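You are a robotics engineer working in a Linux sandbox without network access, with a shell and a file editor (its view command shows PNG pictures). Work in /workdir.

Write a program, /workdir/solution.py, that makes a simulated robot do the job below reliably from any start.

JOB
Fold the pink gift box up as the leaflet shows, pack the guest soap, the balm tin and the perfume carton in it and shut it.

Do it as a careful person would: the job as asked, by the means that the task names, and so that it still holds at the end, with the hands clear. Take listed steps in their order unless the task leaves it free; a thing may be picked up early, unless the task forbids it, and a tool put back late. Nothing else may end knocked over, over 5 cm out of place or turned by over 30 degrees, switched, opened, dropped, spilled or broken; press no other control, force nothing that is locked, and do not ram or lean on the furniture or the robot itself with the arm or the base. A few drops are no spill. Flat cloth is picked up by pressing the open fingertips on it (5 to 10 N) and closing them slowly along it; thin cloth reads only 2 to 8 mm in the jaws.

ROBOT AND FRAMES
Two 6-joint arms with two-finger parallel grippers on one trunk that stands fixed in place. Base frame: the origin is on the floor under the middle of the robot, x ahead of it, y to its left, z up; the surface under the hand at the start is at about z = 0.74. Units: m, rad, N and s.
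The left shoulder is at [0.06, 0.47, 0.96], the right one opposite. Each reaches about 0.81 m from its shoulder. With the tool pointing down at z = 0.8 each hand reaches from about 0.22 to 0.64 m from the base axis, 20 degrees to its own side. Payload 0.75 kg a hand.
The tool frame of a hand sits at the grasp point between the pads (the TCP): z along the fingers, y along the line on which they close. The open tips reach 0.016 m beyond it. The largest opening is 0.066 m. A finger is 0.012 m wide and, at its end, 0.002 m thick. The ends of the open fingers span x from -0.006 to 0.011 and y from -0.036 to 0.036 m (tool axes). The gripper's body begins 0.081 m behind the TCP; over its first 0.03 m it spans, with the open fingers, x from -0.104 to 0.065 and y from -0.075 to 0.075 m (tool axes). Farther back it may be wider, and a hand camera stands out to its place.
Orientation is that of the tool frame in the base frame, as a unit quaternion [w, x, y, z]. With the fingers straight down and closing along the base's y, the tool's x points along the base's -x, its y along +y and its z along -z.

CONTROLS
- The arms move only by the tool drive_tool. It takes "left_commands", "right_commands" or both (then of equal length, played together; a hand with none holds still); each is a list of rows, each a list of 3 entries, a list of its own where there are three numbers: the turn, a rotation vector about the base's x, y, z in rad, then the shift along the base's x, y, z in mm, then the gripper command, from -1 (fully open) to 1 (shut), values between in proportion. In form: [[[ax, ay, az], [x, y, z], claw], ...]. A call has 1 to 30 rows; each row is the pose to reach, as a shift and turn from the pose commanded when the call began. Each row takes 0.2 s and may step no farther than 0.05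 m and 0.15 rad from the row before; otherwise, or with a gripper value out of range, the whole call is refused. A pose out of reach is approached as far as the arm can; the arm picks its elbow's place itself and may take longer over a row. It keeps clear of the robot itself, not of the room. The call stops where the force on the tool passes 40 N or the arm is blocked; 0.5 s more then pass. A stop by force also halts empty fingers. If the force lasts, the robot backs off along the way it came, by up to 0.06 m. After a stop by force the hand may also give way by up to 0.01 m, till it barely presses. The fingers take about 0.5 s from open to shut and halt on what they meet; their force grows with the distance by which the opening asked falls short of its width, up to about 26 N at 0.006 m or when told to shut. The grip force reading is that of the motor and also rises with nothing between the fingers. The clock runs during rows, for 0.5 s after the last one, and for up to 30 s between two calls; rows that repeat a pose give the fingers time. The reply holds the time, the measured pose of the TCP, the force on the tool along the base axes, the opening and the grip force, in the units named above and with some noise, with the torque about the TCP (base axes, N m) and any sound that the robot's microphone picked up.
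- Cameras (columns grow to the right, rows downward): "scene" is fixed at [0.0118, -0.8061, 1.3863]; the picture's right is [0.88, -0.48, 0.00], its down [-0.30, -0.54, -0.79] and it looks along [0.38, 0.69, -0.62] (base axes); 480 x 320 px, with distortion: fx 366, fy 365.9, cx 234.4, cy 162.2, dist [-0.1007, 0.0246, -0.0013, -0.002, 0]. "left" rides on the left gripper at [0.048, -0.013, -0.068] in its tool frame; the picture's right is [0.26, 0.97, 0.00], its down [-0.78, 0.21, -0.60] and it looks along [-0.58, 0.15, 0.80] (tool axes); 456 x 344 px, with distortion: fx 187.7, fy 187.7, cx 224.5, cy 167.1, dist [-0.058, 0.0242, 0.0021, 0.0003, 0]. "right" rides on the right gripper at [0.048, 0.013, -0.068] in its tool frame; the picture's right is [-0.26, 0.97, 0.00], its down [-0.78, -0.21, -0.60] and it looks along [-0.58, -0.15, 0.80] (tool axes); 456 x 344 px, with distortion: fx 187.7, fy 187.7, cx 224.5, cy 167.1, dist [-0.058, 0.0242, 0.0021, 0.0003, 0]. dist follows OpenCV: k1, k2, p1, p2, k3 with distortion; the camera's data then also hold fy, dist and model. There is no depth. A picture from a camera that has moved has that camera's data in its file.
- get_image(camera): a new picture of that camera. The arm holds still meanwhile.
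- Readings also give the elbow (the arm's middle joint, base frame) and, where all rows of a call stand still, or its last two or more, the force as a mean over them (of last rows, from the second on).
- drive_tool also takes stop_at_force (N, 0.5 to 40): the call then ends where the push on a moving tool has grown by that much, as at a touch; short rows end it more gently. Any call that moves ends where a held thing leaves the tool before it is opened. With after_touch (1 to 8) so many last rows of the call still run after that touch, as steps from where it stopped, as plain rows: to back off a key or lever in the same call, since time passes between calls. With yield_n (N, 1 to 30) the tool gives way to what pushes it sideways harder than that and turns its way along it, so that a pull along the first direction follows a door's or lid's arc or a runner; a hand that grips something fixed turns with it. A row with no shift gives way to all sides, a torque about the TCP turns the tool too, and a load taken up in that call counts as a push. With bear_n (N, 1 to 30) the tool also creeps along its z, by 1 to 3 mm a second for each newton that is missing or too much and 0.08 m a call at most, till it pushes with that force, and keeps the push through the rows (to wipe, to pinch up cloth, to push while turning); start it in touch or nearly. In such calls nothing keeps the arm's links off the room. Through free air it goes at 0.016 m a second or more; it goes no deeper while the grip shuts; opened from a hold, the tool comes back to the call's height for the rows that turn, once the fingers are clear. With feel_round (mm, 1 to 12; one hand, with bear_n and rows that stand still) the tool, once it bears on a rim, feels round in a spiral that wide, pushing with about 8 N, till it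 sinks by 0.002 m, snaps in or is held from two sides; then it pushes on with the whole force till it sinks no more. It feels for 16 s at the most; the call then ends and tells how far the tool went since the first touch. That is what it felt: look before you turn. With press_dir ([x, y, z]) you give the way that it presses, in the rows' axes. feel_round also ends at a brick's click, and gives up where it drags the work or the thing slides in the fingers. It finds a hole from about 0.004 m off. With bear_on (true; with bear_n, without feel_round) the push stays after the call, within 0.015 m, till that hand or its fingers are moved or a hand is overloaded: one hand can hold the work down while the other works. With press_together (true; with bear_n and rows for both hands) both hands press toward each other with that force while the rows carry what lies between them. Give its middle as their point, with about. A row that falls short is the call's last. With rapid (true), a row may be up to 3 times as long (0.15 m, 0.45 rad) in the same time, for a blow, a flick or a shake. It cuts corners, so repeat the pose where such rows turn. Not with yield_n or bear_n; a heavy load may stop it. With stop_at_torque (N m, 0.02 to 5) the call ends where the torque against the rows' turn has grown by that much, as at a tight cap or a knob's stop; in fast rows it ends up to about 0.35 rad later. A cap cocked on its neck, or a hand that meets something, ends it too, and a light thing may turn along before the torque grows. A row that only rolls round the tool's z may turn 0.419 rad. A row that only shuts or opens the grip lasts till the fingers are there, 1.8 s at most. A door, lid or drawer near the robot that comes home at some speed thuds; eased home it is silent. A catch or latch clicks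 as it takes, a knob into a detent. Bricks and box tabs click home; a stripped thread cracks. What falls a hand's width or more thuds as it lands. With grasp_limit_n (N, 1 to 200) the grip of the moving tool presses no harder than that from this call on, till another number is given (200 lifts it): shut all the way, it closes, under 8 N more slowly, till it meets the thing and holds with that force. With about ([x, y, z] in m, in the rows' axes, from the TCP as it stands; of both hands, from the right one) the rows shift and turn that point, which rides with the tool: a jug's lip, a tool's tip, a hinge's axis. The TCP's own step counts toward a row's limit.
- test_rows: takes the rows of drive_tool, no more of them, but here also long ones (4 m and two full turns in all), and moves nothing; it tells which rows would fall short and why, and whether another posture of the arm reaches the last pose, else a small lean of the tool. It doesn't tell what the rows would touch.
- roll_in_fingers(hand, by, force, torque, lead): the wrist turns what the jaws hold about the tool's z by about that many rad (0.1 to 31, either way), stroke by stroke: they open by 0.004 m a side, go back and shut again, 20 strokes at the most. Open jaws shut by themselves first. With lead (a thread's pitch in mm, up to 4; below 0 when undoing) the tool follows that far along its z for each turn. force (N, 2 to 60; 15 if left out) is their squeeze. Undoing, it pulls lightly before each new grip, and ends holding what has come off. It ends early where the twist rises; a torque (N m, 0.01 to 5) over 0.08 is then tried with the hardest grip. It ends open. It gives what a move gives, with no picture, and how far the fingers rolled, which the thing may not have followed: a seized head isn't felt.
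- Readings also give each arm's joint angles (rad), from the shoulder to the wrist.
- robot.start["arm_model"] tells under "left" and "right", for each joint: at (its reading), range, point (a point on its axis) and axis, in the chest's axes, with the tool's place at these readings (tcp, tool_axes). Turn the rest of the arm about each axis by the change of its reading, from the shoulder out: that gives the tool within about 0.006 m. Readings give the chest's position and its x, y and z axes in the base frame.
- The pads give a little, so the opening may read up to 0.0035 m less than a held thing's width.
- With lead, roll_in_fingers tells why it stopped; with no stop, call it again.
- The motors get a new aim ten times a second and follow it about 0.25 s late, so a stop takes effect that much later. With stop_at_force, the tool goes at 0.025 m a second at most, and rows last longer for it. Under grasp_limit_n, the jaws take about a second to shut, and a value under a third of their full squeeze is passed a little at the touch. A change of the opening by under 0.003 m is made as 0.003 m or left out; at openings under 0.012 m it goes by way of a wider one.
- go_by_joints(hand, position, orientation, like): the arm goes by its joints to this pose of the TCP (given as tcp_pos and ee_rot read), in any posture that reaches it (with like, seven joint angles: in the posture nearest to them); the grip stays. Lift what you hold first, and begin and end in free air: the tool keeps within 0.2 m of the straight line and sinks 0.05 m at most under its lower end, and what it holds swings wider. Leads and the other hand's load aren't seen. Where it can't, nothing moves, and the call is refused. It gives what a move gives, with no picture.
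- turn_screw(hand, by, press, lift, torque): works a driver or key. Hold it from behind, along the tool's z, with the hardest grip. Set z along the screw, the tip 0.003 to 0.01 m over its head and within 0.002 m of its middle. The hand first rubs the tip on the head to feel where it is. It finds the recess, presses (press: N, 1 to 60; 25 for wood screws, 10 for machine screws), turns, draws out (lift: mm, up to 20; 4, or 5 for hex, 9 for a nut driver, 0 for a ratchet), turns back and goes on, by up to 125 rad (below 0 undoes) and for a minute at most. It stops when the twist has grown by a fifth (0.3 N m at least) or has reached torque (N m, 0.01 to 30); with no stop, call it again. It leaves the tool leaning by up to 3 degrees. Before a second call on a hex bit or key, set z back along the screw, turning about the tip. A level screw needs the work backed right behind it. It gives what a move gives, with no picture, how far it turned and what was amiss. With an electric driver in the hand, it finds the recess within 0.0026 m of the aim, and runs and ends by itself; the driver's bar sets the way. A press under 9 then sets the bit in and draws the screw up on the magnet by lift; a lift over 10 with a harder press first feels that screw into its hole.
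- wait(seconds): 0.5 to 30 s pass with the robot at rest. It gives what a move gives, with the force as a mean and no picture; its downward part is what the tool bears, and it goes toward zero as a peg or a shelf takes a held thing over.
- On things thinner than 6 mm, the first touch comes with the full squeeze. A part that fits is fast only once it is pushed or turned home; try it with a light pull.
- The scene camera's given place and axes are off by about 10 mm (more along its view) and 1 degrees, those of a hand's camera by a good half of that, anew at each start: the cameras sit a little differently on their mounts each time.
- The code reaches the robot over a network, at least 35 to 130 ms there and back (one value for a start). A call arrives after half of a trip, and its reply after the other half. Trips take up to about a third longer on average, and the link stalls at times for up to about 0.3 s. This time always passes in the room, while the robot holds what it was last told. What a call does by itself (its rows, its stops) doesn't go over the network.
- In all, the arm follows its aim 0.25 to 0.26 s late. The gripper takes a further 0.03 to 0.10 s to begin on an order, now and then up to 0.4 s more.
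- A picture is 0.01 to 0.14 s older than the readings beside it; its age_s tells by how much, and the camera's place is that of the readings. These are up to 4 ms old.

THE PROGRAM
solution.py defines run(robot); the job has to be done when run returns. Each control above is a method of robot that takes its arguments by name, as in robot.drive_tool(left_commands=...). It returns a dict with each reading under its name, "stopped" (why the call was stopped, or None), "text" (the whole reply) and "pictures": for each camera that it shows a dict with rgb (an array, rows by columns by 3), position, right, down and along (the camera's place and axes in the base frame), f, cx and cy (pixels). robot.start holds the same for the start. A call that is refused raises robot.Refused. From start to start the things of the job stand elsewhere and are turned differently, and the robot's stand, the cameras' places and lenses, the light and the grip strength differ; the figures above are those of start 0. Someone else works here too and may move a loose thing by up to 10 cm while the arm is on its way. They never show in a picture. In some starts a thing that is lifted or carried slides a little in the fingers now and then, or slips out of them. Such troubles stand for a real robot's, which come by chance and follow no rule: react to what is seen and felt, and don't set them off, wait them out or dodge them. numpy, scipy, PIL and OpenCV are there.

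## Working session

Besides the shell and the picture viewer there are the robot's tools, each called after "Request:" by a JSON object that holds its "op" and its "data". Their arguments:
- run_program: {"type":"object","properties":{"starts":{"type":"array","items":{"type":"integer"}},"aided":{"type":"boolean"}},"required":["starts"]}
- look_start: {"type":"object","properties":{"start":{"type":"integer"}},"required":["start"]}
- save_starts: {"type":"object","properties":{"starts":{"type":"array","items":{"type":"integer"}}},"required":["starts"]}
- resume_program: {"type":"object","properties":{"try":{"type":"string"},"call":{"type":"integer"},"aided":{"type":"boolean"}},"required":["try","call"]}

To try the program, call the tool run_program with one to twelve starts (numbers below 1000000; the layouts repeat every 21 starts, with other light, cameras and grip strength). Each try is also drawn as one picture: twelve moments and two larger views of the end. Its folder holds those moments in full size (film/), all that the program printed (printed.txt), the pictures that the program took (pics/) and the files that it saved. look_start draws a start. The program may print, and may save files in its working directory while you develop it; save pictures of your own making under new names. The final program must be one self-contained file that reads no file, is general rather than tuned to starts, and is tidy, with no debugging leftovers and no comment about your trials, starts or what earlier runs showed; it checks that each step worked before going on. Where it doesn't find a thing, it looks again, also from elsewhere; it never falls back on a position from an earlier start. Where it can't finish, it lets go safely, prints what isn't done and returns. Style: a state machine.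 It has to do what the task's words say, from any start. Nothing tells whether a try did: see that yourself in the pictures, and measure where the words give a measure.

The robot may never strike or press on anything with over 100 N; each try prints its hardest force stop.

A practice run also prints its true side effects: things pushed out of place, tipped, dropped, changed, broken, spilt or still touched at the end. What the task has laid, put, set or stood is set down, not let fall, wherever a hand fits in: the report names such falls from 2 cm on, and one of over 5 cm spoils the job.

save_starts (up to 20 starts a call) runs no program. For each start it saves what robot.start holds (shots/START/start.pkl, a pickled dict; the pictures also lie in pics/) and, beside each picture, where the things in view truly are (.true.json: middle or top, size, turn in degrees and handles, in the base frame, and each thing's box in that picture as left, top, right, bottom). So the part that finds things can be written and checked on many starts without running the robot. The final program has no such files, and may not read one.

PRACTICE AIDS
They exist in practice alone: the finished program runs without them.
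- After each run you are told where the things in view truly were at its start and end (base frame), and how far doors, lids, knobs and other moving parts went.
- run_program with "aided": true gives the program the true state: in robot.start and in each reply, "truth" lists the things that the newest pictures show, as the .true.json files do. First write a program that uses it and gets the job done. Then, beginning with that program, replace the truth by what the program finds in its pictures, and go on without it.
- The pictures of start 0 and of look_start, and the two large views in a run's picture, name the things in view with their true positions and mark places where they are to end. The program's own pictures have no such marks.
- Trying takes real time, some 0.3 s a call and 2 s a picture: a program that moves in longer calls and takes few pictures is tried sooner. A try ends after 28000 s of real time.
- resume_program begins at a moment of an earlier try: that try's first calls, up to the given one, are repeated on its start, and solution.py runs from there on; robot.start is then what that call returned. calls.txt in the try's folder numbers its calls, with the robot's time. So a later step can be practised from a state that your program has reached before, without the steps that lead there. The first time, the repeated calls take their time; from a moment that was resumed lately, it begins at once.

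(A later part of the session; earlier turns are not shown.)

Request:
{"op": "run_program", "data": {"starts": [100,101,102,103,104,105,106,107,108,109,110,111]}}

```text
start 100: the program ran to its end; ended at 987 s after 480 calls; force stops 0; side effects: none; picture: runs/063_start100/film.png
truly, at the start (base frame, m): pink gift box middle [0.46, 0.015, 0.741], turned 86.0 degrees; guest soap middle [0.478, 0.206, 0.749], turned 34.0 degrees; pink gift box inside top [0.458, 0.015, 0.743], turned 86.0 degrees; balm tin middle [0.574, 0.204, 0.749], turned 158.0 degrees; perfume carton middle [0.318, -0.183, 0.75], turned 90.0 degrees; pink gift box left back ear middle [0.376, -0.087, 0.741], turned to 0.0 degrees (shut 90.0, open 0.0); pink gift box left lid wing middle [0.302, -0.072, 0.741], turned to 0.0 degrees (shut 90.0, open 0.0); pink gift box back wall middle [0.383, 0.02, 0.741], turned to -0.0 degrees (shut 90.0, open 0.0); pink gift box left side middle [0.453, -0.092, 0.741], turned to 0.0 degrees (shut 90.0, open 0.0); pink gift box lid middle [0.311, 0.025, 0.741], turned to -0.0 degrees (shut 90.0, open 0.0); pink gift box right lid wing middle [0.315, 0.122, 0.741], turned to 0.0 degrees (shut 90.0, open 0.0); pink gift box lid flap middle [0.244, 0.029, 0.741], turned to -0.0 degrees (shut 90.0, open 0.0); pink gift box right back ear middle [0.391, 0.126, 0.741], turned to 0.0 degrees (shut 90.0, open 0.0); pink gift box left front ear middle [0.531, -0.098, 0.741], turned to -0.0 degrees (shut 90.0, open 0.0); pink gift box right side middle [0.467, 0.122, 0.741], turned to 0.0 degrees (shut 90.0, open 0.0); pink gift box front wall middle [0.537, 0.009, 0.741], turned to -0.0 degrees (shut 90.0, open 0.0)
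truly, at the end (base frame, m): pink gift box inside top [0.389, -0.014, 0.743], turned -1.0 degrees; pink gift box wall top middle [0.388, -0.069, 0.782], turned to 95.0 degrees (shut 90.0, open 0.0); pink gift box front wall middle [0.388, -0.072, 0.762], turned to 89.3 degrees (shut 90.0, open 0.0); pink gift box inner wall middle [0.388, -0.065, 0.762], turned to 84.0 degrees (shut 90.0, open 0.0); pink gift box back wall middle [0.39, 0.042, 0.762], turned to 87.2 degrees (shut 90.0, open 0.0); pink gift box left side middle [0.302, -0.013, 0.762], turned to 89.8 degrees (shut 90.0, open 0.0); pink gift box left lid wing middle [0.307, -0.008, 0.765], turned to 91.1 degrees (shut 90.0, open 0.0); pink gift box lid middle [0.389, -0.008, 0.78], turned to 96.1 degrees (shut 90.0, open 0.0)
truly, parts that move: pink gift box left back ear turns from 90 (shut) to 0 (open) degrees: 0 at the start, -4.7 to 172 on the way, 89.3 at the end; pink gift box left lid wing turns from 90 (shut) to 0 (open) degrees: 0 at the start, 0 to 172 on the way, 91.1 at the end; pink gift box back wall turns from 90 (shut) to 0 (open) degrees: -0 at the start, -0.7 to 90.8 on the way, 87.2 at the end; pink gift box left side turns from 90 (shut) to 0 (open) degrees: 0 at the start, 0 to 137.6 on the way, 89.8 at the end; pink gift box lid turns from 90 (shut) to 0 (open) degrees: -0 at the start, -0.2 to 96.1 on the way, 96.1 at the end; pink gift box right lid wing turns from 90 (shut) to 0 (open) degrees: 0 at the start, 0 to 172 on the way, 90.8 at the end; pink gift box lid flap turns from 90 (shut) to 0 (open) degrees: -0 at the start, -0 to 119.9 on the way, 83.3 at the end; pink gift box right back ear turns from 90 (shut) to 0 (open) degrees: 0 at the start, -6.1 to 172 on the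 way, 89.7 at the end
The box is folded, packed and shut.

start 101: the program ran to its end; ended at 1083 s after 527 calls; force stops 0; side effects: none; picture: runs/063_start101/film.png
truly, at the start (base frame, m): pink gift box middle [0.455, -0.096, 0.741], turned -146.0 degrees; guest soap middle [0.324, 0.155, 0.749], turned 69.0 degrees; pink gift box inside top [0.456, -0.097, 0.743], turned -146.0 degrees; balm tin middle [0.494, 0.18, 0.749], turned -11.0 degrees; perfume carton middle [0.256, -0.245, 0.75], turned 131.0 degrees; pink gift box right back ear middle [0.41, -0.219, 0.741], turned to 0.0 degrees (shut 90.0, open 0.0); pink gift box right side middle [0.366, -0.156, 0.741], turned to 0.0 degrees (shut 90.0, open 0.0); pink gift box right lid wing middle [0.46, -0.276, 0.741], turned to 0.0 degrees (shut 90.0, open 0.0); pink gift box back wall middle [0.498, -0.16, 0.741], turned to -0.0 degrees (shut 90.0, open 0.0); pink gift box lid middle [0.539, -0.219, 0.741], turned to -0.0 degrees (shut 90.0, open 0.0); pink gift box right front ear middle [0.322, -0.091, 0.741], turned to -0.0 degrees (shut 90.0, open 0.0); pink gift box lid flap middle [0.577, -0.275, 0.741], turned to 0.0 degrees (shut 90.0, open 0.0); pink gift box front wall middle [0.411, -0.032, 0.741], turned to -0.0 degrees (shut 90.0, open 0.0); pink gift box wall top middle [0.398, -0.012, 0.741], turned to -0.0 degrees (shut 90.0, open 0.0); pink gift box left back ear middle [0.586, -0.099, 0.741], turned to 0.0 degrees (shut 90.0, open 0.0); pink gift box inner wall middle [0.385, 0.007, 0.741], turned to 0.0 degrees (shut 90.0, open 0.0)
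truly, at the end (base frame, m): pink gift box inside top [0.395, -0.023, 0.743], turned -2.0 degrees; pink gift box wall top middle [0.393, -0.078, 0.782], turned to 95.0 degrees (shut 90.0, open 0.0); pink gift box front wall middle [0.393, -0.081, 0.762], turned to 89.3 degrees (shut 90.0, open 0.0); pink gift box inner wall middle [0.394, -0.074, 0.762], turned to 84.0 degrees (shut 90.0, open 0.0); pink gift box left side middle [0.309, -0.021, 0.762], turned to 89.8 degrees (shut 90.0, open 0.0); pink gift box left lid wing middle [0.314, -0.016, 0.764], turned to 90.7 degrees (shut 90.0, open 0.0); pink gift box back wall middle [0.397, 0.033, 0.762], turned to 87.2 degrees (shut 90.0, open 0.0); pink gift box lid middle [0.396, -0.017, 0.779], turned to 96.3 degrees (shut 90.0, open 0.0)
truly, parts that move: pink gift box right back ear turns from 90 (shut) to 0 (open) degrees: 0 at the start, -6.6 to 172 on the way, 89.3 at the end; pink gift box right side turns from 90 (shut) to 0 (open) degrees: 0 at the start, 0 to 138.7 on the way, 89.8 at the end; pink gift box right lid wing turns from 90 (shut) to 0 (open) degrees: 0 at the start, 0 to 172 on the way, 91.1 at the end; pink gift box back wall turns from 90 (shut) to 0 (open) degrees: -0 at the start, -0.7 to 90.7 on the way, 87.2 at the end; pink gift box lid turns from 90 (shut) to 0 (open) degrees: -0 at the start, -0.2 to 96.4 on the way, 96.3 at the end; pink gift box right front ear turns from 90 (shut) to 0 (open) degrees: -0 at the start, -6.7 to 144.8 on the way, 89.5 at the end; pink gift box lid flap turns from 90 (shut) to 0 (open) degrees: 0 at the start, 0 to 122.7 on the way, 83 at the end; pink gift box front wall turns from 90 (shut) to 0 (open) degrees: -0 at the start, -0.1 to 90.6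 on the way, 89.3 at the end
Trouble at 'clear': the balm tin isn't in the fingers
Trouble at 'pack': stopped in row 5 (right hand): the held thing left the tool; the commanded pose is now the measured one
The box is folded, packed and shut.

start 102: the program ran to its end; ended at 1084 s after 517 calls; force stops 0; side effects: none; picture: runs/063_start102/film.png
truly, at the start (base frame, m): pink gift box middle [0.41, -0.023, 0.741], turned -156.0 degrees; guest soap middle [0.56, 0.323, 0.749], turned -13.0 degrees; pink gift box inside top [0.411, -0.025, 0.743], turned -156.0 degrees; balm tin middle [0.47, 0.217, 0.749], turned -72.0 degrees; perfume carton middle [0.404, -0.303, 0.75], turned -45.0 degrees; pink gift box right back ear middle [0.344, -0.136, 0.741], turned to 0.0 degrees (shut 90.0, open 0.0); pink gift box right side middle [0.312, -0.067, 0.741], turned to 0.0 degrees (shut 90.0, open 0.0); pink gift box right lid wing middle [0.384, -0.201, 0.741], turned to 0.0 degrees (shut 90.0, open 0.0); pink gift box back wall middle [0.442, -0.094, 0.741], turned to -0.0 degrees (shut 90.0, open 0.0); pink gift box right front ear middle [0.281, 0.005, 0.741], turned to -0.0 degrees (shut 90.0, open 0.0); pink gift box lid middle [0.471, -0.159, 0.741], turned to -0.0 degrees (shut 90.0, open 0.0); pink gift box front wall middle [0.379, 0.048, 0.741], turned to -0.0 degrees (shut 90.0, open 0.0); pink gift box wall top middle [0.369, 0.069, 0.741], turned to -0.0 degrees (shut 90.0, open 0.0); pink gift box lid flap middle [0.499, -0.221, 0.741], turned to 0.0 degrees (shut 90.0, open 0.0); pink gift box inner wall middle [0.359, 0.091, 0.741], turned to 0.0 degrees (shut 90.0, open 0.0); pink gift box left back ear middle [0.539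, -0.049, 0.741], turned to 0.0 degrees (shut 90.0, open 0.0)
truly, at the end (base frame, m): pink gift box inside top [0.402, -0.017, 0.743], turned -2.0 degrees; pink gift box wall top middle [0.401, -0.072, 0.782], turned to 93.7 degrees (shut 90.0, open 0.0); pink gift box front wall middle [0.401, -0.076, 0.762], turned to 89.3 degrees (shut 90.0, open 0.0); pink gift box inner wall middle [0.401, -0.068, 0.762], turned to 85.3 degrees (shut 90.0, open 0.0); pink gift box lid flap middle [0.401, -0.064, 0.762], turned to 84.1 degrees (shut 90.0, open 0.0); pink gift box left side middle [0.316, -0.016, 0.762], turned to 89.5 degrees (shut 90.0, open 0.0); pink gift box back wall middle [0.404, 0.039, 0.762], turned to 87.1 degrees (shut 90.0, open 0.0); pink gift box left lid wing middle [0.321, -0.011, 0.765], turned to 90.9 degrees (shut 90.0, open 0.0)
truly, parts that move: pink gift box right back ear turns from 90 (shut) to 0 (open) degrees: 0 at the start, -5.3 to 172 on the way, 89.3 at the end; pink gift box right side turns from 90 (shut) to 0 (open) degrees: 0 at the start, 0 to 138 on the way, 89.5 at the end; pink gift box right lid wing turns from 90 (shut) to 0 (open) degrees: 0 at the start, 0 to 172 on the way, 90.4 at the end; pink gift box back wall turns from 90 (shut) to 0 (open) degrees: -0 at the start, -0.7 to 90.7 on the way, 87.1 at the end; pink gift box right front ear turns from 90 (shut) to 0 (open) degrees: -0 at the start, -5.3 to 147 on the way, 89.5 at the end; pink gift box lid turns from 90 (shut) to 0 (open) degrees: -0 at the start, -0.1 to 95.3 on the way, 95.3 at the end; pink gift box front wall turns from 90 (shut) to 0 (open) degrees: -0 at the start, -0.1 to 90.6 on the way, 89.3 at the end; pink gift box wall top turns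 from 90 (shut) to 0 (open) degrees: -0 at the start, -0 to 137.5 on the way, 93.7 at the end
Trouble at 'sides': the edge of the left side slipped off the finger
The box is folded, packed and shut.

start 103: the program ran to its end; ended at 973 s after 480 calls; force stops 0; side effects: none; picture: runs/063_start103/film.png
truly, at the start (base frame, m): pink gift box middle [0.416, -0.07, 0.741], turned -120.0 degrees; guest soap middle [0.542, 0.266, 0.749], turned 101.0 degrees; pink gift box inside top [0.417, -0.071, 0.743], turned -120.0 degrees; balm tin middle [0.303, 0.151, 0.749], turned -5.0 degrees; perfume carton middle [0.598, -0.268, 0.75], turned 135.0 degrees; pink gift box left front ear middle [0.4, 0.062, 0.741], turned to -0.0 degrees (shut 90.0, open 0.0); pink gift box right front ear middle [0.294, -0.124, 0.741], turned to -0.0 degrees (shut 90.0, open 0.0); pink gift box inner wall middle [0.307, -0.009, 0.741], turned to 0.0 degrees (shut 90.0, open 0.0); pink gift box wall top middle [0.328, -0.02, 0.741], turned to -0.0 degrees (shut 90.0, open 0.0); pink gift box front wall middle [0.348, -0.032, 0.741], turned to -0.0 degrees (shut 90.0, open 0.0); pink gift box right side middle [0.363, -0.163, 0.741], turned to 0.0 degrees (shut 90.0, open 0.0); pink gift box left side middle [0.469, 0.023, 0.741], turned to 0.0 degrees (shut 90.0, open 0.0); pink gift box right back ear middle [0.429, -0.201, 0.741], turned to 0.0 degrees (shut 90.0, open 0.0); pink gift box back wall middle [0.483, -0.108, 0.741], turned to -0.0 degrees (shut 90.0, open 0.0); pink gift box left back ear middle [0.535, -0.015, 0.741], turned to 0.0 degrees (shut 90.0, open 0.0); pink gift box right lid wing middle [0.5, -0.229, 0.741], turned to 0.0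 degrees (shut 90.0, open 0.0)
truly, at the end (base frame, m): pink gift box inside top [0.382, -0.018, 0.743], turned -1.0 degrees; pink gift box wall top middle [0.381, -0.073, 0.782], turned to 94.1 degrees (shut 90.0, open 0.0); pink gift box front wall middle [0.381, -0.076, 0.762], turned to 89.3 degrees (shut 90.0, open 0.0); pink gift box inner wall middle [0.381, -0.069, 0.762], turned to 85.1 degrees (shut 90.0, open 0.0); pink gift box left side middle [0.296, -0.018, 0.762], turned to 89.8 degrees (shut 90.0, open 0.0); pink gift box left lid wing middle [0.3, -0.013, 0.765], turned to 90.5 degrees (shut 90.0, open 0.0); pink gift box back wall middle [0.383, 0.038, 0.762], turned to 87.1 degrees (shut 90.0, open 0.0); pink gift box lid middle [0.382, -0.013, 0.78], turned to 95.9 degrees (shut 90.0, open 0.0)
truly, parts that move: pink gift box left front ear turns from 90 (shut) to 0 (open) degrees: -0 at the start, -6.7 to 147.2 on the way, 89.5 at the end; pink gift box right front ear turns from 90 (shut) to 0 (open) degrees: -0 at the start, -6.2 to 149 on the way, 89.5 at the end; pink gift box inner wall turns from 90 (shut) to 0 (open) degrees: 0 at the start, 0 to 107.5 on the way, 85.1 at the end; pink gift box wall top turns from 90 (shut) to 0 (open) degrees: -0 at the start, -0 to 134.7 on the way, 94.1 at the end; pink gift box front wall turns from 90 (shut) to 0 (open) degrees: -0 at the start, -0.1 to 90.6 on the way, 89.3 at the end; pink gift box right side turns from 90 (shut) to 0 (open) degrees: 0 at the start, 0 to 138.6 on the way, 89.8 at the end; pink gift box left side turns from 90 (shut) to 0 (open) degrees: 0 at the start, 0 to 138.7 on the way, 89.8 at the end; pink gift box right back ear turns from 90 (shut) to 0 (open)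 degrees: 0 at the start, -6.2 to 172 on the way, 89.3 at the end
Trouble at 'clear': the perfume carton isn't in the fingers
The box is folded, packed and shut.

start 104: the program ran to its end; ended at 1005 s after 498 calls; force stops 0; side effects: none; picture: runs/063_start104/film.png
truly, at the start (base frame, m): pink gift box middle [0.437, 0.001, 0.741], turned 76.0 degrees; guest soap middle [0.348, 0.232, 0.749], turned -121.0 degrees; pink gift box inside top [0.435, 0.001, 0.743], turned 76.0 degrees; balm tin middle [0.57, 0.226, 0.749], turned -61.0 degrees; perfume carton middle [0.319, -0.139, 0.75], turned 73.0 degrees; pink gift box left lid wing middle [0.266, -0.056, 0.741], turned to 0.0 degrees (shut 90.0, open 0.0); pink gift box left back ear middle [0.336, -0.084, 0.741], turned to 0.0 degrees (shut 90.0, open 0.0); pink gift box right lid wing middle [0.314, 0.132, 0.741], turned to 0.0 degrees (shut 90.0, open 0.0); pink gift box right back ear middle [0.389, 0.123, 0.741], turned to 0.0 degrees (shut 90.0, open 0.0); pink gift box lid middle [0.292, 0.038, 0.741], turned to -0.0 degrees (shut 90.0, open 0.0); pink gift box back wall middle [0.362, 0.02, 0.741], turned to -0.0 degrees (shut 90.0, open 0.0); pink gift box left side middle [0.41, -0.103, 0.741], turned to 0.0 degrees (shut 90.0, open 0.0); pink gift box lid flap middle [0.227, 0.054, 0.741], turned to -0.0 degrees (shut 90.0, open 0.0); pink gift box right side middle [0.463, 0.104, 0.741], turned to 0.0 degrees (shut 90.0, open 0.0); pink gift box left front ear middle [0.487, -0.123, 0.741], turned to -0.0 degrees (shut 90.0, open 0.0); pink gift box right front ear middle [0.54, 0.085, 0.741], turned to -0.0 degrees (shut 90.0, open 0.0)
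truly, at the end (base frame, m): pink gift box inside top [0.39, -0.021, 0.743], turned -3.0 degrees; pink gift box wall top middle [0.388, -0.077, 0.782], turned to 95.0 degrees (shut 90.0, open 0.0); pink gift box front wall middle [0.388, -0.08, 0.762], turned to 89.3 degrees (shut 90.0, open 0.0); pink gift box inner wall middle [0.388, -0.073, 0.762], turned to 84.0 degrees (shut 90.0, open 0.0); pink gift box left side middle [0.304, -0.019, 0.762], turned to 89.8 degrees (shut 90.0, open 0.0); pink gift box back wall middle [0.393, 0.035, 0.762], turned to 87.2 degrees (shut 90.0, open 0.0); pink gift box left lid wing middle [0.309, -0.013, 0.764], turned to 90.5 degrees (shut 90.0, open 0.0); pink gift box lid middle [0.391, -0.016, 0.779], turned to 96.3 degrees (shut 90.0, open 0.0)
truly, parts that move: pink gift box left lid wing turns from 90 (shut) to 0 (open) degrees: 0 at the start, 0 to 172 on the way, 90.5 at the end; pink gift box left back ear turns from 90 (shut) to 0 (open) degrees: 0 at the start, -5.2 to 172 on the way, 89.4 at the end; pink gift box right lid wing turns from 90 (shut) to 0 (open) degrees: 0 at the start, 0 to 172 on the way, 90.7 at the end; pink gift box right back ear turns from 90 (shut) to 0 (open) degrees: 0 at the start, -5.9 to 172 on the way, 89.4 at the end; pink gift box lid turns from 90 (shut) to 0 (open) degrees: -0 at the start, -0.5 to 96.3 on the way, 96.3 at the end; pink gift box back wall turns from 90 (shut) to 0 (open) degrees: -0 at the start, -0.9 to 90.9 on the way, 87.2 at the end; pink gift box left side turns from 90 (shut) to 0 (open) degrees: 0 at the start, 0 to 137.8 on the way, 89.8 at the end; pink gift box lid flap turns from 90 (shut) to 0 (open) degrees: -0 at the start, -0 to 120.7 on the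 way, 83.1 at the end
The box is folded, packed and shut.

start 105: the program ran to its end; ended at 1073 s after 511 calls; force stops 0; side effects: none; picture: runs/063_start105/film.png
truly, at the start (base frame, m): pink gift box middle [0.307, -0.2, 0.741], turned -121.0 degrees; guest soap middle [0.366, 0.072, 0.749], turned 176.0 degrees; pink gift box inside top [0.308, -0.201, 0.743], turned -121.0 degrees; balm tin middle [0.474, -0.029, 0.749], turned 88.0 degrees; perfume carton middle [0.24, -0.457, 0.75], turned -96.0 degrees; pink gift box left front ear middle [0.294, -0.068, 0.741], turned to -0.0 degrees (shut 90.0, open 0.0); pink gift box left side middle [0.362, -0.108, 0.741], turned to 0.0 degrees (shut 90.0, open 0.0); pink gift box wall top middle [0.22, -0.148, 0.741], turned to -0.0 degrees (shut 90.0, open 0.0); pink gift box inner wall middle [0.2, -0.136, 0.741], turned to 0.0 degrees (shut 90.0, open 0.0); pink gift box front wall middle [0.24, -0.16, 0.741], turned to -0.0 degrees (shut 90.0, open 0.0); pink gift box right lid wing middle [0.387, -0.361, 0.741], turned to 0.0 degrees (shut 90.0, open 0.0); pink gift box right back ear middle [0.317, -0.331, 0.741], turned to 0.0 degrees (shut 90.0, open 0.0); pink gift box left back ear middle [0.427, -0.147, 0.741], turned to 0.0 degrees (shut 90.0, open 0.0); pink gift box lid middle [0.435, -0.276, 0.741], turned to -0.0 degrees (shut 90.0, open 0.0); pink gift box lid flap middle [0.493, -0.311, 0.741], turned to 0.0 degrees (shut 90.0, open 0.0); pink gift box back wall middle [0.373, -0.239, 0.741], turned to -0.0 degrees (shut 90.0, open 0.0)
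truly, at the end (base frame, m): pink gift box inside top [0.38, -0.001, 0.743], turned 0.0 degrees; pink gift box wall top middle [0.38, -0.056, 0.782], turned to 95.0 degrees (shut 90.0, open 0.0); pink gift box front wall middle [0.38, -0.06, 0.762], turned to 89.3 degrees (shut 90.0, open 0.0); pink gift box inner wall middle [0.38, -0.052, 0.762], turned to 84.0 degrees (shut 90.0, open 0.0); pink gift box back wall middle [0.38, 0.055, 0.762], turned to 87.2 degrees (shut 90.0, open 0.0); gift box leaflet middle [0.664, -0.313, 0.873], turned -98.0 degrees
truly, parts that move: pink gift box left front ear turns from 90 (shut) to 0 (open) degrees: -0 at the start, -5.8 to 146.4 on the way, 89.5 at the end; pink gift box left side turns from 90 (shut) to 0 (open) degrees: 0 at the start, 0 to 138.1 on the way, 89.8 at the end; pink gift box wall top turns from 90 (shut) to 0 (open) degrees: -0 at the start, -0 to 133.1 on the way, 95 at the end; pink gift box inner wall turns from 90 (shut) to 0 (open) degrees: 0 at the start, 0 to 106.8 on the way, 84 at the end; pink gift box front wall turns from 90 (shut) to 0 (open) degrees: -0 at the start, -0.1 to 90.5 on the way, 89.3 at the end; pink gift box right lid wing turns from 90 (shut) to 0 (open) degrees: 0 at the start, 0 to 172 on the way, 90.7 at the end; pink gift box right back ear turns from 90 (shut) to 0 (open) degrees: 0 at the start, -5.9 to 172 on the way, 89.3 at the end; pink gift box left back ear turns from 90 (shut) to 0 (open) degrees: 0 at the start, -5.8 to 172 on the way, 89.4 at the end
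Trouble at 'flap': the edge of the flap slipped off the finger
Trouble at 'pack': the perfume carton isn't in the fingers
The box is folded, packed and shut.

start 106: the program ran to its end; ended at 1118 s after 524 calls; force stops 0; side effects: none; picture: runs/063_start106/film.png
truly, at the start (base frame, m): pink gift box middle [0.377, -0.181, 0.741], turned -81.0 degrees; guest soap middle [0.271, -0.019, 0.749], turned -133.0 degrees; pink gift box inside top [0.378, -0.181, 0.743], turned -81.0 degrees; balm tin middle [0.381, 0.03, 0.749], turned 21.0 degrees; perfume carton middle [0.543, -0.395, 0.75], turned 135.0 degrees; pink gift box left side middle [0.36, -0.076, 0.741], turned to 0.0 degrees (shut 90.0, open 0.0); pink gift box left back ear middle [0.435, -0.064, 0.741], turned to 0.0 degrees (shut 90.0, open 0.0); pink gift box right side middle [0.394, -0.287, 0.741], turned to 0.0 degrees (shut 90.0, open 0.0); pink gift box left front ear middle [0.282, -0.088, 0.741], turned to -0.0 degrees (shut 90.0, open 0.0); pink gift box right front ear middle [0.316, -0.3, 0.741], turned to -0.0 degrees (shut 90.0, open 0.0); pink gift box right back ear middle [0.47, -0.275, 0.741], turned to 0.0 degrees (shut 90.0, open 0.0); pink gift box left lid wing middle [0.511, -0.061, 0.741], turned to 0.0 degrees (shut 90.0, open 0.0); pink gift box right lid wing middle [0.542, -0.253, 0.741], turned to 0.0 degrees (shut 90.0, open 0.0); pink gift box back wall middle [0.453, -0.169, 0.741], turned to -0.0 degrees (shut 90.0, open 0.0); pink gift box front wall middle [0.301, -0.194, 0.741], turned to -0.0 degrees (shut 90.0, open 0.0); pink gift box wall top middle [0.277, -0.198, 0.741], turned to -0.0 degrees (shut 90.0, open 0.0)
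truly, at the end (base frame, m): pink gift box inside top [0.381, -0.006, 0.743], turned -3.0 degrees; pink gift box wall top middle [0.378, -0.061, 0.782], turned to 94.6 degrees (shut 90.0, open 0.0); pink gift box front wall middle [0.378, -0.064, 0.762], turned to 89.3 degrees (shut 90.0, open 0.0); pink gift box inner wall middle [0.379, -0.057, 0.762], turned to 84.4 degrees (shut 90.0, open 0.0); pink gift box lid flap middle [0.379, -0.053, 0.762], turned to 83.9 degrees (shut 90.0, open 0.0); pink gift box back wall middle [0.384, 0.05, 0.762], turned to 87.1 degrees (shut 90.0, open 0.0)
truly, parts that move: pink gift box left side turns from 90 (shut) to 0 (open) degrees: 0 at the start, 0 to 137.7 on the way, 89.8 at the end; pink gift box left back ear turns from 90 (shut) to 0 (open) degrees: 0 at the start, -4.8 to 172 on the way, 89.3 at the end; pink gift box right side turns from 90 (shut) to 0 (open) degrees: 0 at the start, 0 to 138.8 on the way, 89.8 at the end; pink gift box left front ear turns from 90 (shut) to 0 (open) degrees: -0 at the start, -4.9 to 146.2 on the way, 89.5 at the end; pink gift box right front ear turns from 90 (shut) to 0 (open) degrees: -0 at the start, -6.6 to 143.8 on the way, 89.5 at the end; pink gift box right back ear turns from 90 (shut) to 0 (open) degrees: 0 at the start, -6.6 to 172 on the way, 89.3 at the end; pink gift box left lid wing turns from 90 (shut) to 0 (open) degrees: 0 at the start, 0 to 172 on the way, 92 at the end; pink gift box right lid wing turns from 90 (shut) to 0 (open) degrees: 0 at the start, 0 to 172 on the way, 91.5 at the end
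Trouble at 'clear': the balm tin isn't in the fingers
The box is folded, packed and shut.

start 107: the program ran to its end; ended at 1054 s after 509 calls; force stops 0; side effects: none; picture: runs/063_start107/film.png
truly, at the start (base frame, m): pink gift box middle [0.441, 0.003, 0.741], turned 124.0 degrees; guest soap middle [0.304, 0.18, 0.749], turned -79.0 degrees; pink gift box inside top [0.44, 0.002, 0.743], turned 124.0 degrees; balm tin middle [0.49, 0.268, 0.749], turned 35.0 degrees; perfume carton middle [0.381, -0.351, 0.75], turned -114.0 degrees; pink gift box lid middle [0.317, -0.08, 0.741], turned to -0.0 degrees (shut 90.0, open 0.0); pink gift box lid flap middle [0.261, -0.118, 0.741], turned to 0.0 degrees (shut 90.0, open 0.0); pink gift box left lid wing middle [0.369, -0.162, 0.741], turned to 0.0 degrees (shut 90.0, open 0.0); pink gift box back wall middle [0.377, -0.04, 0.741], turned to -0.0 degrees (shut 90.0, open 0.0); pink gift box left back ear middle [0.437, -0.128, 0.741], turned to 0.0 degrees (shut 90.0, open 0.0); pink gift box right lid wing middle [0.261, -0.001, 0.741], turned to 0.0 degrees (shut 90.0, open 0.0); pink gift box right side middle [0.381, 0.092, 0.741], turned to 0.0 degrees (shut 90.0, open 0.0); pink gift box right back ear middle [0.318, 0.049, 0.741], turned to 0.0 degrees (shut 90.0, open 0.0); pink gift box right front ear middle [0.447, 0.136, 0.741], turned to -0.0 degrees (shut 90.0, open 0.0); pink gift box left side middle [0.501, -0.086, 0.741], turned to 0.0 degrees (shut 90.0, open 0.0); pink gift box front wall middle [0.505, 0.046, 0.741], turned to -0.0 degrees (shut 90.0, open 0.0)
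truly, at the end (base frame, m): pink gift box inside top [0.387, -0.024, 0.743], turned -2.0 degrees; pink gift box wall top middle [0.385, -0.079, 0.782], turned to 94.9 degrees (shut 90.0, open 0.0); pink gift box front wall middle [0.385, -0.082, 0.762], turned to 89.3 degrees (shut 90.0, open 0.0); pink gift box inner wall middle [0.385, -0.075, 0.762], turned to 84.1 degrees (shut 90.0, open 0.0); pink gift box left side middle [0.301, -0.022, 0.762], turned to 89.8 degrees (shut 90.0, open 0.0); pink gift box left lid wing middle [0.306, -0.017, 0.764], turned to 90.9 degrees (shut 90.0, open 0.0); pink gift box back wall middle [0.389, 0.032, 0.762], turned to 87.2 degrees (shut 90.0, open 0.0); pink gift box lid middle [0.387, -0.018, 0.779], turned to 96.4 degrees (shut 90.0, open 0.0)
truly, parts that move: pink gift box lid turns from 90 (shut) to 0 (open) degrees: -0 at the start, -0.4 to 96.4 on the way, 96.4 at the end; pink gift box lid flap turns from 90 (shut) to 0 (open) degrees: 0 at the start, 0 to 124.5 on the way, 83 at the end; pink gift box left lid wing turns from 90 (shut) to 0 (open) degrees: 0 at the start, 0 to 172 on the way, 90.9 at the end; pink gift box back wall turns from 90 (shut) to 0 (open) degrees: -0 at the start, -0.7 to 90.7 on the way, 87.2 at the end; pink gift box left back ear turns from 90 (shut) to 0 (open) degrees: 0 at the start, -9.4 to 172 on the way, 89.3 at the end; pink gift box right lid wing turns from 90 (shut) to 0 (open) degrees: 0 at the start, 0 to 172 on the way, 90.1 at the end; pink gift box right side turns from 90 (shut) to 0 (open) degrees: 0 at the start, 0 to 138.2 on the way, 89.8 at the end; pink gift box right back ear turns from 90 (shut) to 0 (open) degrees: 0 at the start, -6.3 to 172 on the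 way, 89.3 at the end
Trouble at 'clear': the guest soap isn't in the fingers
The box is folded, packed and shut.

start 108: the program ran to its end; ended at 1031 s after 508 calls; force stops 0; side effects: none; picture: runs/063_start108/film.png
truly, at the start (base frame, m): pink gift box middle [0.411, -0.049, 0.741], turned 107.0 degrees; guest soap middle [0.396, 0.134, 0.749], turned -68.0 degrees; pink gift box inside top [0.41, -0.05, 0.743], turned 107.0 degrees; balm tin middle [0.521, 0.209, 0.749], turned 92.0 degrees; perfume carton middle [0.378, -0.267, 0.75], turned -158.0 degrees; pink gift box left back ear middle [0.371, -0.174, 0.741], turned to 0.0 degrees (shut 90.0, open 0.0); pink gift box right side middle [0.379, 0.053, 0.741], turned to 0.0 degrees (shut 90.0, open 0.0); pink gift box right back ear middle [0.306, 0.03, 0.741], turned to 0.0 degrees (shut 90.0, open 0.0); pink gift box left lid wing middle [0.296, -0.187, 0.741], turned to 0.0 degrees (shut 90.0, open 0.0); pink gift box left side middle [0.444, -0.152, 0.741], turned to 0.0 degrees (shut 90.0, open 0.0); pink gift box right front ear middle [0.455, 0.076, 0.741], turned to -0.0 degrees (shut 90.0, open 0.0); pink gift box back wall middle [0.338, -0.073, 0.741], turned to -0.0 degrees (shut 90.0, open 0.0); pink gift box lid middle [0.269, -0.094, 0.741], turned to -0.0 degrees (shut 90.0, open 0.0); pink gift box right lid wing middle [0.238, -0.003, 0.741], turned to 0.0 degrees (shut 90.0, open 0.0); pink gift box left front ear middle [0.519, -0.128, 0.741], turned to -0.0 degrees (shut 90.0, open 0.0); pink gift box lid flap middle [0.205, -0.114, 0.741], turned to 0.0 degrees (shut 90.0, open 0.0)
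truly, at the end (base frame, m): pink gift box inside top [0.388, -0.021, 0.743], turned -1.0 degrees; pink gift box wall top middle [0.387, -0.076, 0.782], turned to 95.0 degrees (shut 90.0, open 0.0); pink gift box front wall middle [0.387, -0.08, 0.762], turned to 89.3 degrees (shut 90.0, open 0.0); pink gift box inner wall middle [0.387, -0.072, 0.762], turned to 83.9 degrees (shut 90.0, open 0.0); pink gift box left side middle [0.302, -0.021, 0.762], turned to 90.5 degrees (shut 90.0, open 0.0); pink gift box left lid wing middle [0.306, -0.015, 0.765], turned to 90.9 degrees (shut 90.0, open 0.0); pink gift box back wall middle [0.389, 0.035, 0.762], turned to 87.2 degrees (shut 90.0, open 0.0); pink gift box lid middle [0.388, -0.016, 0.78], turned to 96.0 degrees (shut 90.0, open 0.0)
truly, parts that move: pink gift box left back ear turns from 90 (shut) to 0 (open) degrees: 0 at the start, -5.8 to 172 on the way, 90.3 at the end; pink gift box right side turns from 90 (shut) to 0 (open) degrees: 0 at the start, 0 to 138.2 on the way, 90.5 at the end; pink gift box right back ear turns from 90 (shut) to 0 (open) degrees: 0 at the start, -5.7 to 172 on the way, 90.2 at the end; pink gift box left lid wing turns from 90 (shut) to 0 (open) degrees: 0 at the start, 0 to 172 on the way, 90.9 at the end; pink gift box left side turns from 90 (shut) to 0 (open) degrees: 0 at the start, 0 to 138.2 on the way, 90.5 at the end; pink gift box right front ear turns from 90 (shut) to 0 (open) degrees: -0 at the start, -5.7 to 145.4 on the way, 89.5 at the end; pink gift box back wall turns from 90 (shut) to 0 (open) degrees: -0 at the start, -0.9 to 91.1 on the way, 87.2 at the end; pink gift box lid turns from 90 (shut) to 0 (open) degrees: -0 at the start, -0.4 to 96.1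 on the way, 96 at the end
Trouble at 'pack': the guest soap isn't in the fingers
The box is folded, packed and shut.

start 109: the program ran to its end; ended at 1048 s after 519 calls; force stops 0; side effects: none; picture: runs/063_start109/film.png
truly, at the start (base frame, m): pink gift box middle [0.335, -0.02, 0.741], turned -82.0 degrees; guest soap middle [0.371, 0.145, 0.749], turned 83.0 degrees; pink gift box inside top [0.337, -0.02, 0.743], turned -82.0 degrees; balm tin middle [0.466, 0.21, 0.749], turned -129.0 degrees; perfume carton middle [0.295, -0.228, 0.75], turned -50.0 degrees; pink gift box right side middle [0.351, -0.126, 0.741], turned to 0.0 degrees (shut 90.0, open 0.0); pink gift box right front ear middle [0.273, -0.137, 0.741], turned to -0.0 degrees (shut 90.0, open 0.0); pink gift box right back ear middle [0.427, -0.114, 0.741], turned to 0.0 degrees (shut 90.0, open 0.0); pink gift box front wall middle [0.259, -0.031, 0.741], turned to -0.0 degrees (shut 90.0, open 0.0); pink gift box wall top middle [0.235, -0.035, 0.741], turned to -0.0 degrees (shut 90.0, open 0.0); pink gift box inner wall middle [0.212, -0.038, 0.741], turned to 0.0 degrees (shut 90.0, open 0.0); pink gift box back wall middle [0.412, -0.009, 0.741], turned to -0.0 degrees (shut 90.0, open 0.0); pink gift box right lid wing middle [0.5, -0.093, 0.741], turned to 0.0 degrees (shut 90.0, open 0.0); pink gift box lid middle [0.483, 0.002, 0.741], turned to -0.0 degrees (shut 90.0, open 0.0); pink gift box left side middle [0.32, 0.086, 0.741], turned to 0.0 degrees (shut 90.0, open 0.0); pink gift box left front ear middle [0.242, 0.074, 0.741], turned to -0.0 degrees (shut 90.0, open 0.0)
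truly, at the end (base frame, m): pink gift box inside top [0.38, -0.017, 0.743], turned -1.0 degrees; pink gift box wall top middle [0.379, -0.072, 0.782], turned to 94.9 degrees (shut 90.0, open 0.0); pink gift box front wall middle [0.379, -0.075, 0.762], turned to 89.3 degrees (shut 90.0, open 0.0); pink gift box inner wall middle [0.379, -0.068, 0.762], turned to 84.1 degrees (shut 90.0, open 0.0); pink gift box lid flap middle [0.379, -0.064, 0.761], turned to 83.6 degrees (shut 90.0, open 0.0); pink gift box back wall middle [0.381, 0.039, 0.762], turned to 87.2 degrees (shut 90.0, open 0.0); pink gift box left side middle [0.293, -0.017, 0.762], turned to 89.8 degrees (shut 90.0, open 0.0); pink gift box left lid wing middle [0.298, -0.011, 0.765], turned to 91.5 degrees (shut 90.0, open 0.0); pink gift box lid middle [0.38, -0.012, 0.78], turned to 95.8 degrees (shut 90.0, open 0.0)
truly, parts that move: pink gift box right side turns from 90 (shut) to 0 (open) degrees: 0 at the start, 0 to 137.3 on the way, 89.8 at the end; pink gift box right front ear turns from 90 (shut) to 0 (open) degrees: -0 at the start, -3.8 to 145.8 on the way, 89.5 at the end; pink gift box right back ear turns from 90 (shut) to 0 (open) degrees: 0 at the start, -3.8 to 172 on the way, 90.1 at the end; pink gift box front wall turns from 90 (shut) to 0 (open) degrees: -0 at the start, -0.1 to 90.5 on the way, 89.3 at the end; pink gift box wall top turns from 90 (shut) to 0 (open) degrees: -0 at the start, -0 to 137.6 on the way, 94.9 at the end; pink gift box inner wall turns from 90 (shut) to 0 (open) degrees: 0 at the start, 0 to 106.2 on the way, 84.1 at the end; pink gift box back wall turns from 90 (shut) to 0 (open) degrees: -0 at the start, -0.7 to 90.8 on the way, 87.2 at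 the end; pink gift box right lid wing turns from 90 (shut) to 0 (open) degrees: 0 at the start, 0 to 172 on the way, 90.4 at the end
Trouble at 'wings': the edge of the left wing slipped off the finger
Trouble at 'pack': stopped in row 7 (left hand): the held thing left the tool; the commanded pose is now the measured one
The box is folded, packed and shut.

start 110: the program ran to its end; ended at 988 s after 481 calls; force stops 0; side effects: none; picture: runs/063_start110/film.png
truly, at the start (base frame, m): pink gift box middle [0.309, -0.066, 0.741], turned -108.0 degrees; guest soap middle [0.419, 0.156, 0.749], turned -12.0 degrees; pink gift box inside top [0.311, -0.067, 0.743], turned -108.0 degrees; balm tin middle [0.328, 0.148, 0.749], turned 69.0 degrees; perfume carton middle [0.537, -0.248, 0.75], turned -30.0 degrees; pink gift box left side middle [0.342, 0.036, 0.741], turned to 0.0 degrees (shut 90.0, open 0.0); pink gift box left front ear middle [0.267, 0.06, 0.741], turned to -0.0 degrees (shut 90.0, open 0.0); pink gift box left back ear middle [0.415, 0.012, 0.741], turned to 0.0 degrees (shut 90.0, open 0.0); pink gift box front wall middle [0.236, -0.043, 0.741], turned to -0.0 degrees (shut 90.0, open 0.0); pink gift box right back ear middle [0.35, -0.191, 0.741], turned to 0.0 degrees (shut 90.0, open 0.0); pink gift box right side middle [0.277, -0.168, 0.741], turned to 0.0 degrees (shut 90.0, open 0.0); pink gift box wall top middle [0.213, -0.035, 0.741], turned to -0.0 degrees (shut 90.0, open 0.0); pink gift box back wall middle [0.383, -0.09, 0.741], turned to -0.0 degrees (shut 90.0, open 0.0); pink gift box inner wall middle [0.19, -0.028, 0.741], turned to -0.0 degrees (shut 90.0, open 0.0); pink gift box left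 lid wing middle [0.483, -0.02, 0.741], turned to 0.0 degrees (shut 90.0, open 0.0); pink gift box right lid wing middle [0.424, -0.205, 0.741], turned to 0.0 degrees (shut 90.0, open 0.0)
truly, at the end (base frame, m): pink gift box inside top [0.384, -0.012, 0.743], turned -1.0 degrees; pink gift box wall top middle [0.383, -0.067, 0.782], turned to 94.9 degrees (shut 90.0, open 0.0); pink gift box front wall middle [0.383, -0.071, 0.762], turned to 89.3 degrees (shut 90.0, open 0.0); pink gift box inner wall middle [0.383, -0.064, 0.762], turned to 84.1 degrees (shut 90.0, open 0.0); pink gift box lid flap middle [0.383, -0.059, 0.76], turned to 83.3 degrees (shut 90.0, open 0.0); pink gift box back wall middle [0.384, 0.044, 0.762], turned to 87.2 degrees (shut 90.0, open 0.0); pink gift box left side middle [0.297, -0.013, 0.762], turned to 89.8 degrees (shut 90.0, open 0.0); pink gift box left lid wing middle [0.302, -0.008, 0.765], turned to 90.4 degrees (shut 90.0, open 0.0); pink gift box lid middle [0.384, -0.007, 0.78], turned to 96.1 degrees (shut 90.0, open 0.0)
truly, parts that move: pink gift box left side turns from 90 (shut) to 0 (open) degrees: 0 at the start, 0 to 139.4 on the way, 89.8 at the end; pink gift box left front ear turns from 90 (shut) to 0 (open) degrees: -0 at the start, -7.8 to 141.8 on the way, 89.5 at the end; pink gift box left back ear turns from 90 (shut) to 0 (open) degrees: 0 at the start, -7.8 to 172 on the way, 89.3 at the end; pink gift box front wall turns from 90 (shut) to 0 (open) degrees: -0 at the start, -0.1 to 90.6 on the way, 89.3 at the end; pink gift box right back ear turns from 90 (shut) to 0 (open) degrees: 0 at the start, -5.2 to 172 on the way, 89.3 at the end; pink gift box right side turns from 90 (shut) to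 0 (open) degrees: 0 at the start, 0 to 137.9 on the way, 89.8 at the end; pink gift box wall top turns from 90 (shut) to 0 (open) degrees: -0 at the start, -0 to 138.1 on the way, 94.9 at the end; pink gift box back wall turns from 90 (shut) to 0 (open) degrees: -0 at the start, -0.9 to 90.7 on the way, 87.2 at the end
The box is folded, packed and shut.

start 111: the program ran to its end; ended at 1076 s after 507 calls; force stops 0; side effects: none; picture: runs/063_start111/film.png
truly, at the start (base frame, m): pink gift box middle [0.341, -0.109, 0.741], turned -76.0 degrees; guest soap middle [0.434, 0.21, 0.749], turned -133.0 degrees; pink gift box inside top [0.342, -0.109, 0.743], turned -76.0 degrees; balm tin middle [0.296, 0.112, 0.749], turned -87.0 degrees; perfume carton middle [0.32, -0.297, 0.75], turned -170.0 degrees; pink gift box left back ear middle [0.39, 0.013, 0.741], turned to 0.0 degrees (shut 90.0, open 0.0); pink gift box right side middle [0.366, -0.213, 0.741], turned to 0.0 degrees (shut 90.0, open 0.0); pink gift box left side middle [0.315, -0.005, 0.741], turned to 0.0 degrees (shut 90.0, open 0.0); pink gift box right back ear middle [0.441, -0.195, 0.741], turned to 0.0 degrees (shut 90.0, open 0.0); pink gift box right front ear middle [0.29, -0.232, 0.741], turned to -0.0 degrees (shut 90.0, open 0.0); pink gift box left lid wing middle [0.465, 0.021, 0.741], turned to 0.0 degrees (shut 90.0, open 0.0); pink gift box left front ear middle [0.239, -0.024, 0.741], turned to -0.0 degrees (shut 90.0, open 0.0); pink gift box back wall middle [0.416, -0.091, 0.741], turned to -0.0 degrees (shut 90.0, open 0.0); pink gift box front wall middle [0.266, -0.128, 0.741], turned to -0.0 degrees (shut 90.0, open 0.0); pink gift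 box wall top middle [0.243, -0.133, 0.741], turned to -0.0 degrees (shut 90.0, open 0.0); pink gift box right lid wing middle [0.511, -0.167, 0.741], turned to 0.0 degrees (shut 90.0, open 0.0)
truly, at the end (base frame, m): pink gift box inside top [0.39, -0.042, 0.743], turned -1.0 degrees; pink gift box wall top middle [0.39, -0.097, 0.782], turned to 95.0 degrees (shut 90.0, open 0.0); pink gift box front wall middle [0.39, -0.1, 0.762], turned to 89.3 degrees (shut 90.0, open 0.0); pink gift box inner wall middle [0.39, -0.093, 0.762], turned to 84.0 degrees (shut 90.0, open 0.0); pink gift box lid flap middle [0.39, -0.088, 0.761], turned to 83.3 degrees (shut 90.0, open 0.0); pink gift box left side middle [0.304, -0.042, 0.762], turned to 89.8 degrees (shut 90.0, open 0.0); pink gift box left lid wing middle [0.309, -0.037, 0.765], turned to 90.9 degrees (shut 90.0, open 0.0); pink gift box lid middle [0.391, -0.036, 0.78], turned to 96.0 degrees (shut 90.0, open 0.0)
truly, parts that move: pink gift box left back ear turns from 90 (shut) to 0 (open) degrees: 0 at the start, -4.8 to 172 on the way, 89.3 at the end; pink gift box right side turns from 90 (shut) to 0 (open) degrees: 0 at the start, 0 to 138.5 on the way, 89.8 at the end; pink gift box left side turns from 90 (shut) to 0 (open) degrees: 0 at the start, 0 to 137.9 on the way, 89.8 at the end; pink gift box right back ear turns from 90 (shut) to 0 (open) degrees: 0 at the start, -6 to 172 on the way, 89.3 at the end; pink gift box right front ear turns from 90 (shut) to 0 (open) degrees: -0 at the start, -6.1 to 147.7 on the way, 89.5 at the end; pink gift box left lid wing turns from 90 (shut) to 0 (open) degrees: 0 at the start, 0 to 172 on the way, 90.9 at the end; pink gift box left front ear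 turns from 90 (shut) to 0 (open) degrees: -0 at the start, -4.8 to 144.4 on the way, 89.5 at the end; pink gift box back wall turns from 90 (shut) to 0 (open) degrees: -0 at the start, -0.8 to 90.7 on the way, 87.1 at the end
The box is folded, packed and shut.
```

```bash
cd /workdir && cmp solution.py sol_063.py && ls runs | tail -15 && ls runs/063_start101 runs/063_start101/film && cat mont.py
```

```text
062_start24
062_start33
062_start7
063_start100
063_start101
063_start102
063_start103
063_start104
063_start105
063_start106
063_start107
063_start108
063_start109
063_start110
063_start111
runs/063_start101:
calls.txt
film
film.png
pics
printed.txt
solution.py

runs/063_start101/film:
00_0s.png
01_34s.png
02_79s.png
03_122s.png
04_179s.png
05_255s.png
06_359s.png
07_498s.png
08_686s.png
09_805s.png
10_942s.png
11_1083s.png
import sys, cv2, numpy as np
def mont(files, out, cols=3, scale=1.0, label=True):
    ims=[]
    for f in files:
        im=cv2.imread(f) if isinstance(f,str) else f
        if scale!=1: im=cv2.resize(im,None,fx=scale,fy=scale,interpolation=cv2.INTER_CUBIC if scale>1 else cv2.INTER_AREA)
        if label and isinstance(f,str):
            cv2.putText(im,f[-28:],(3,12),cv2.FONT_HERSHEY_SIMPLEX,0.4,(0,255,255),1)
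        ims.append(im)
    h=max(i.shape[0] for i in ims); w=max(i.shape[1] for i in ims)
    rows=(len(ims)+cols-1)//cols
    M=np.zeros((rows*h,cols*w,3),np.uint8)
    for k,i in enumerate(ims):
        r,c=divmod(k,cols); M[r*h:r*h+i.shape[0],c*w:c*w+i.shape[1]]=i
    cv2.imwrite(out,M)
if __name__=='__main__':
    mont(sys.argv[4:],sys.argv[1],int(sys.argv[2]),float(sys.argv[3]))
```

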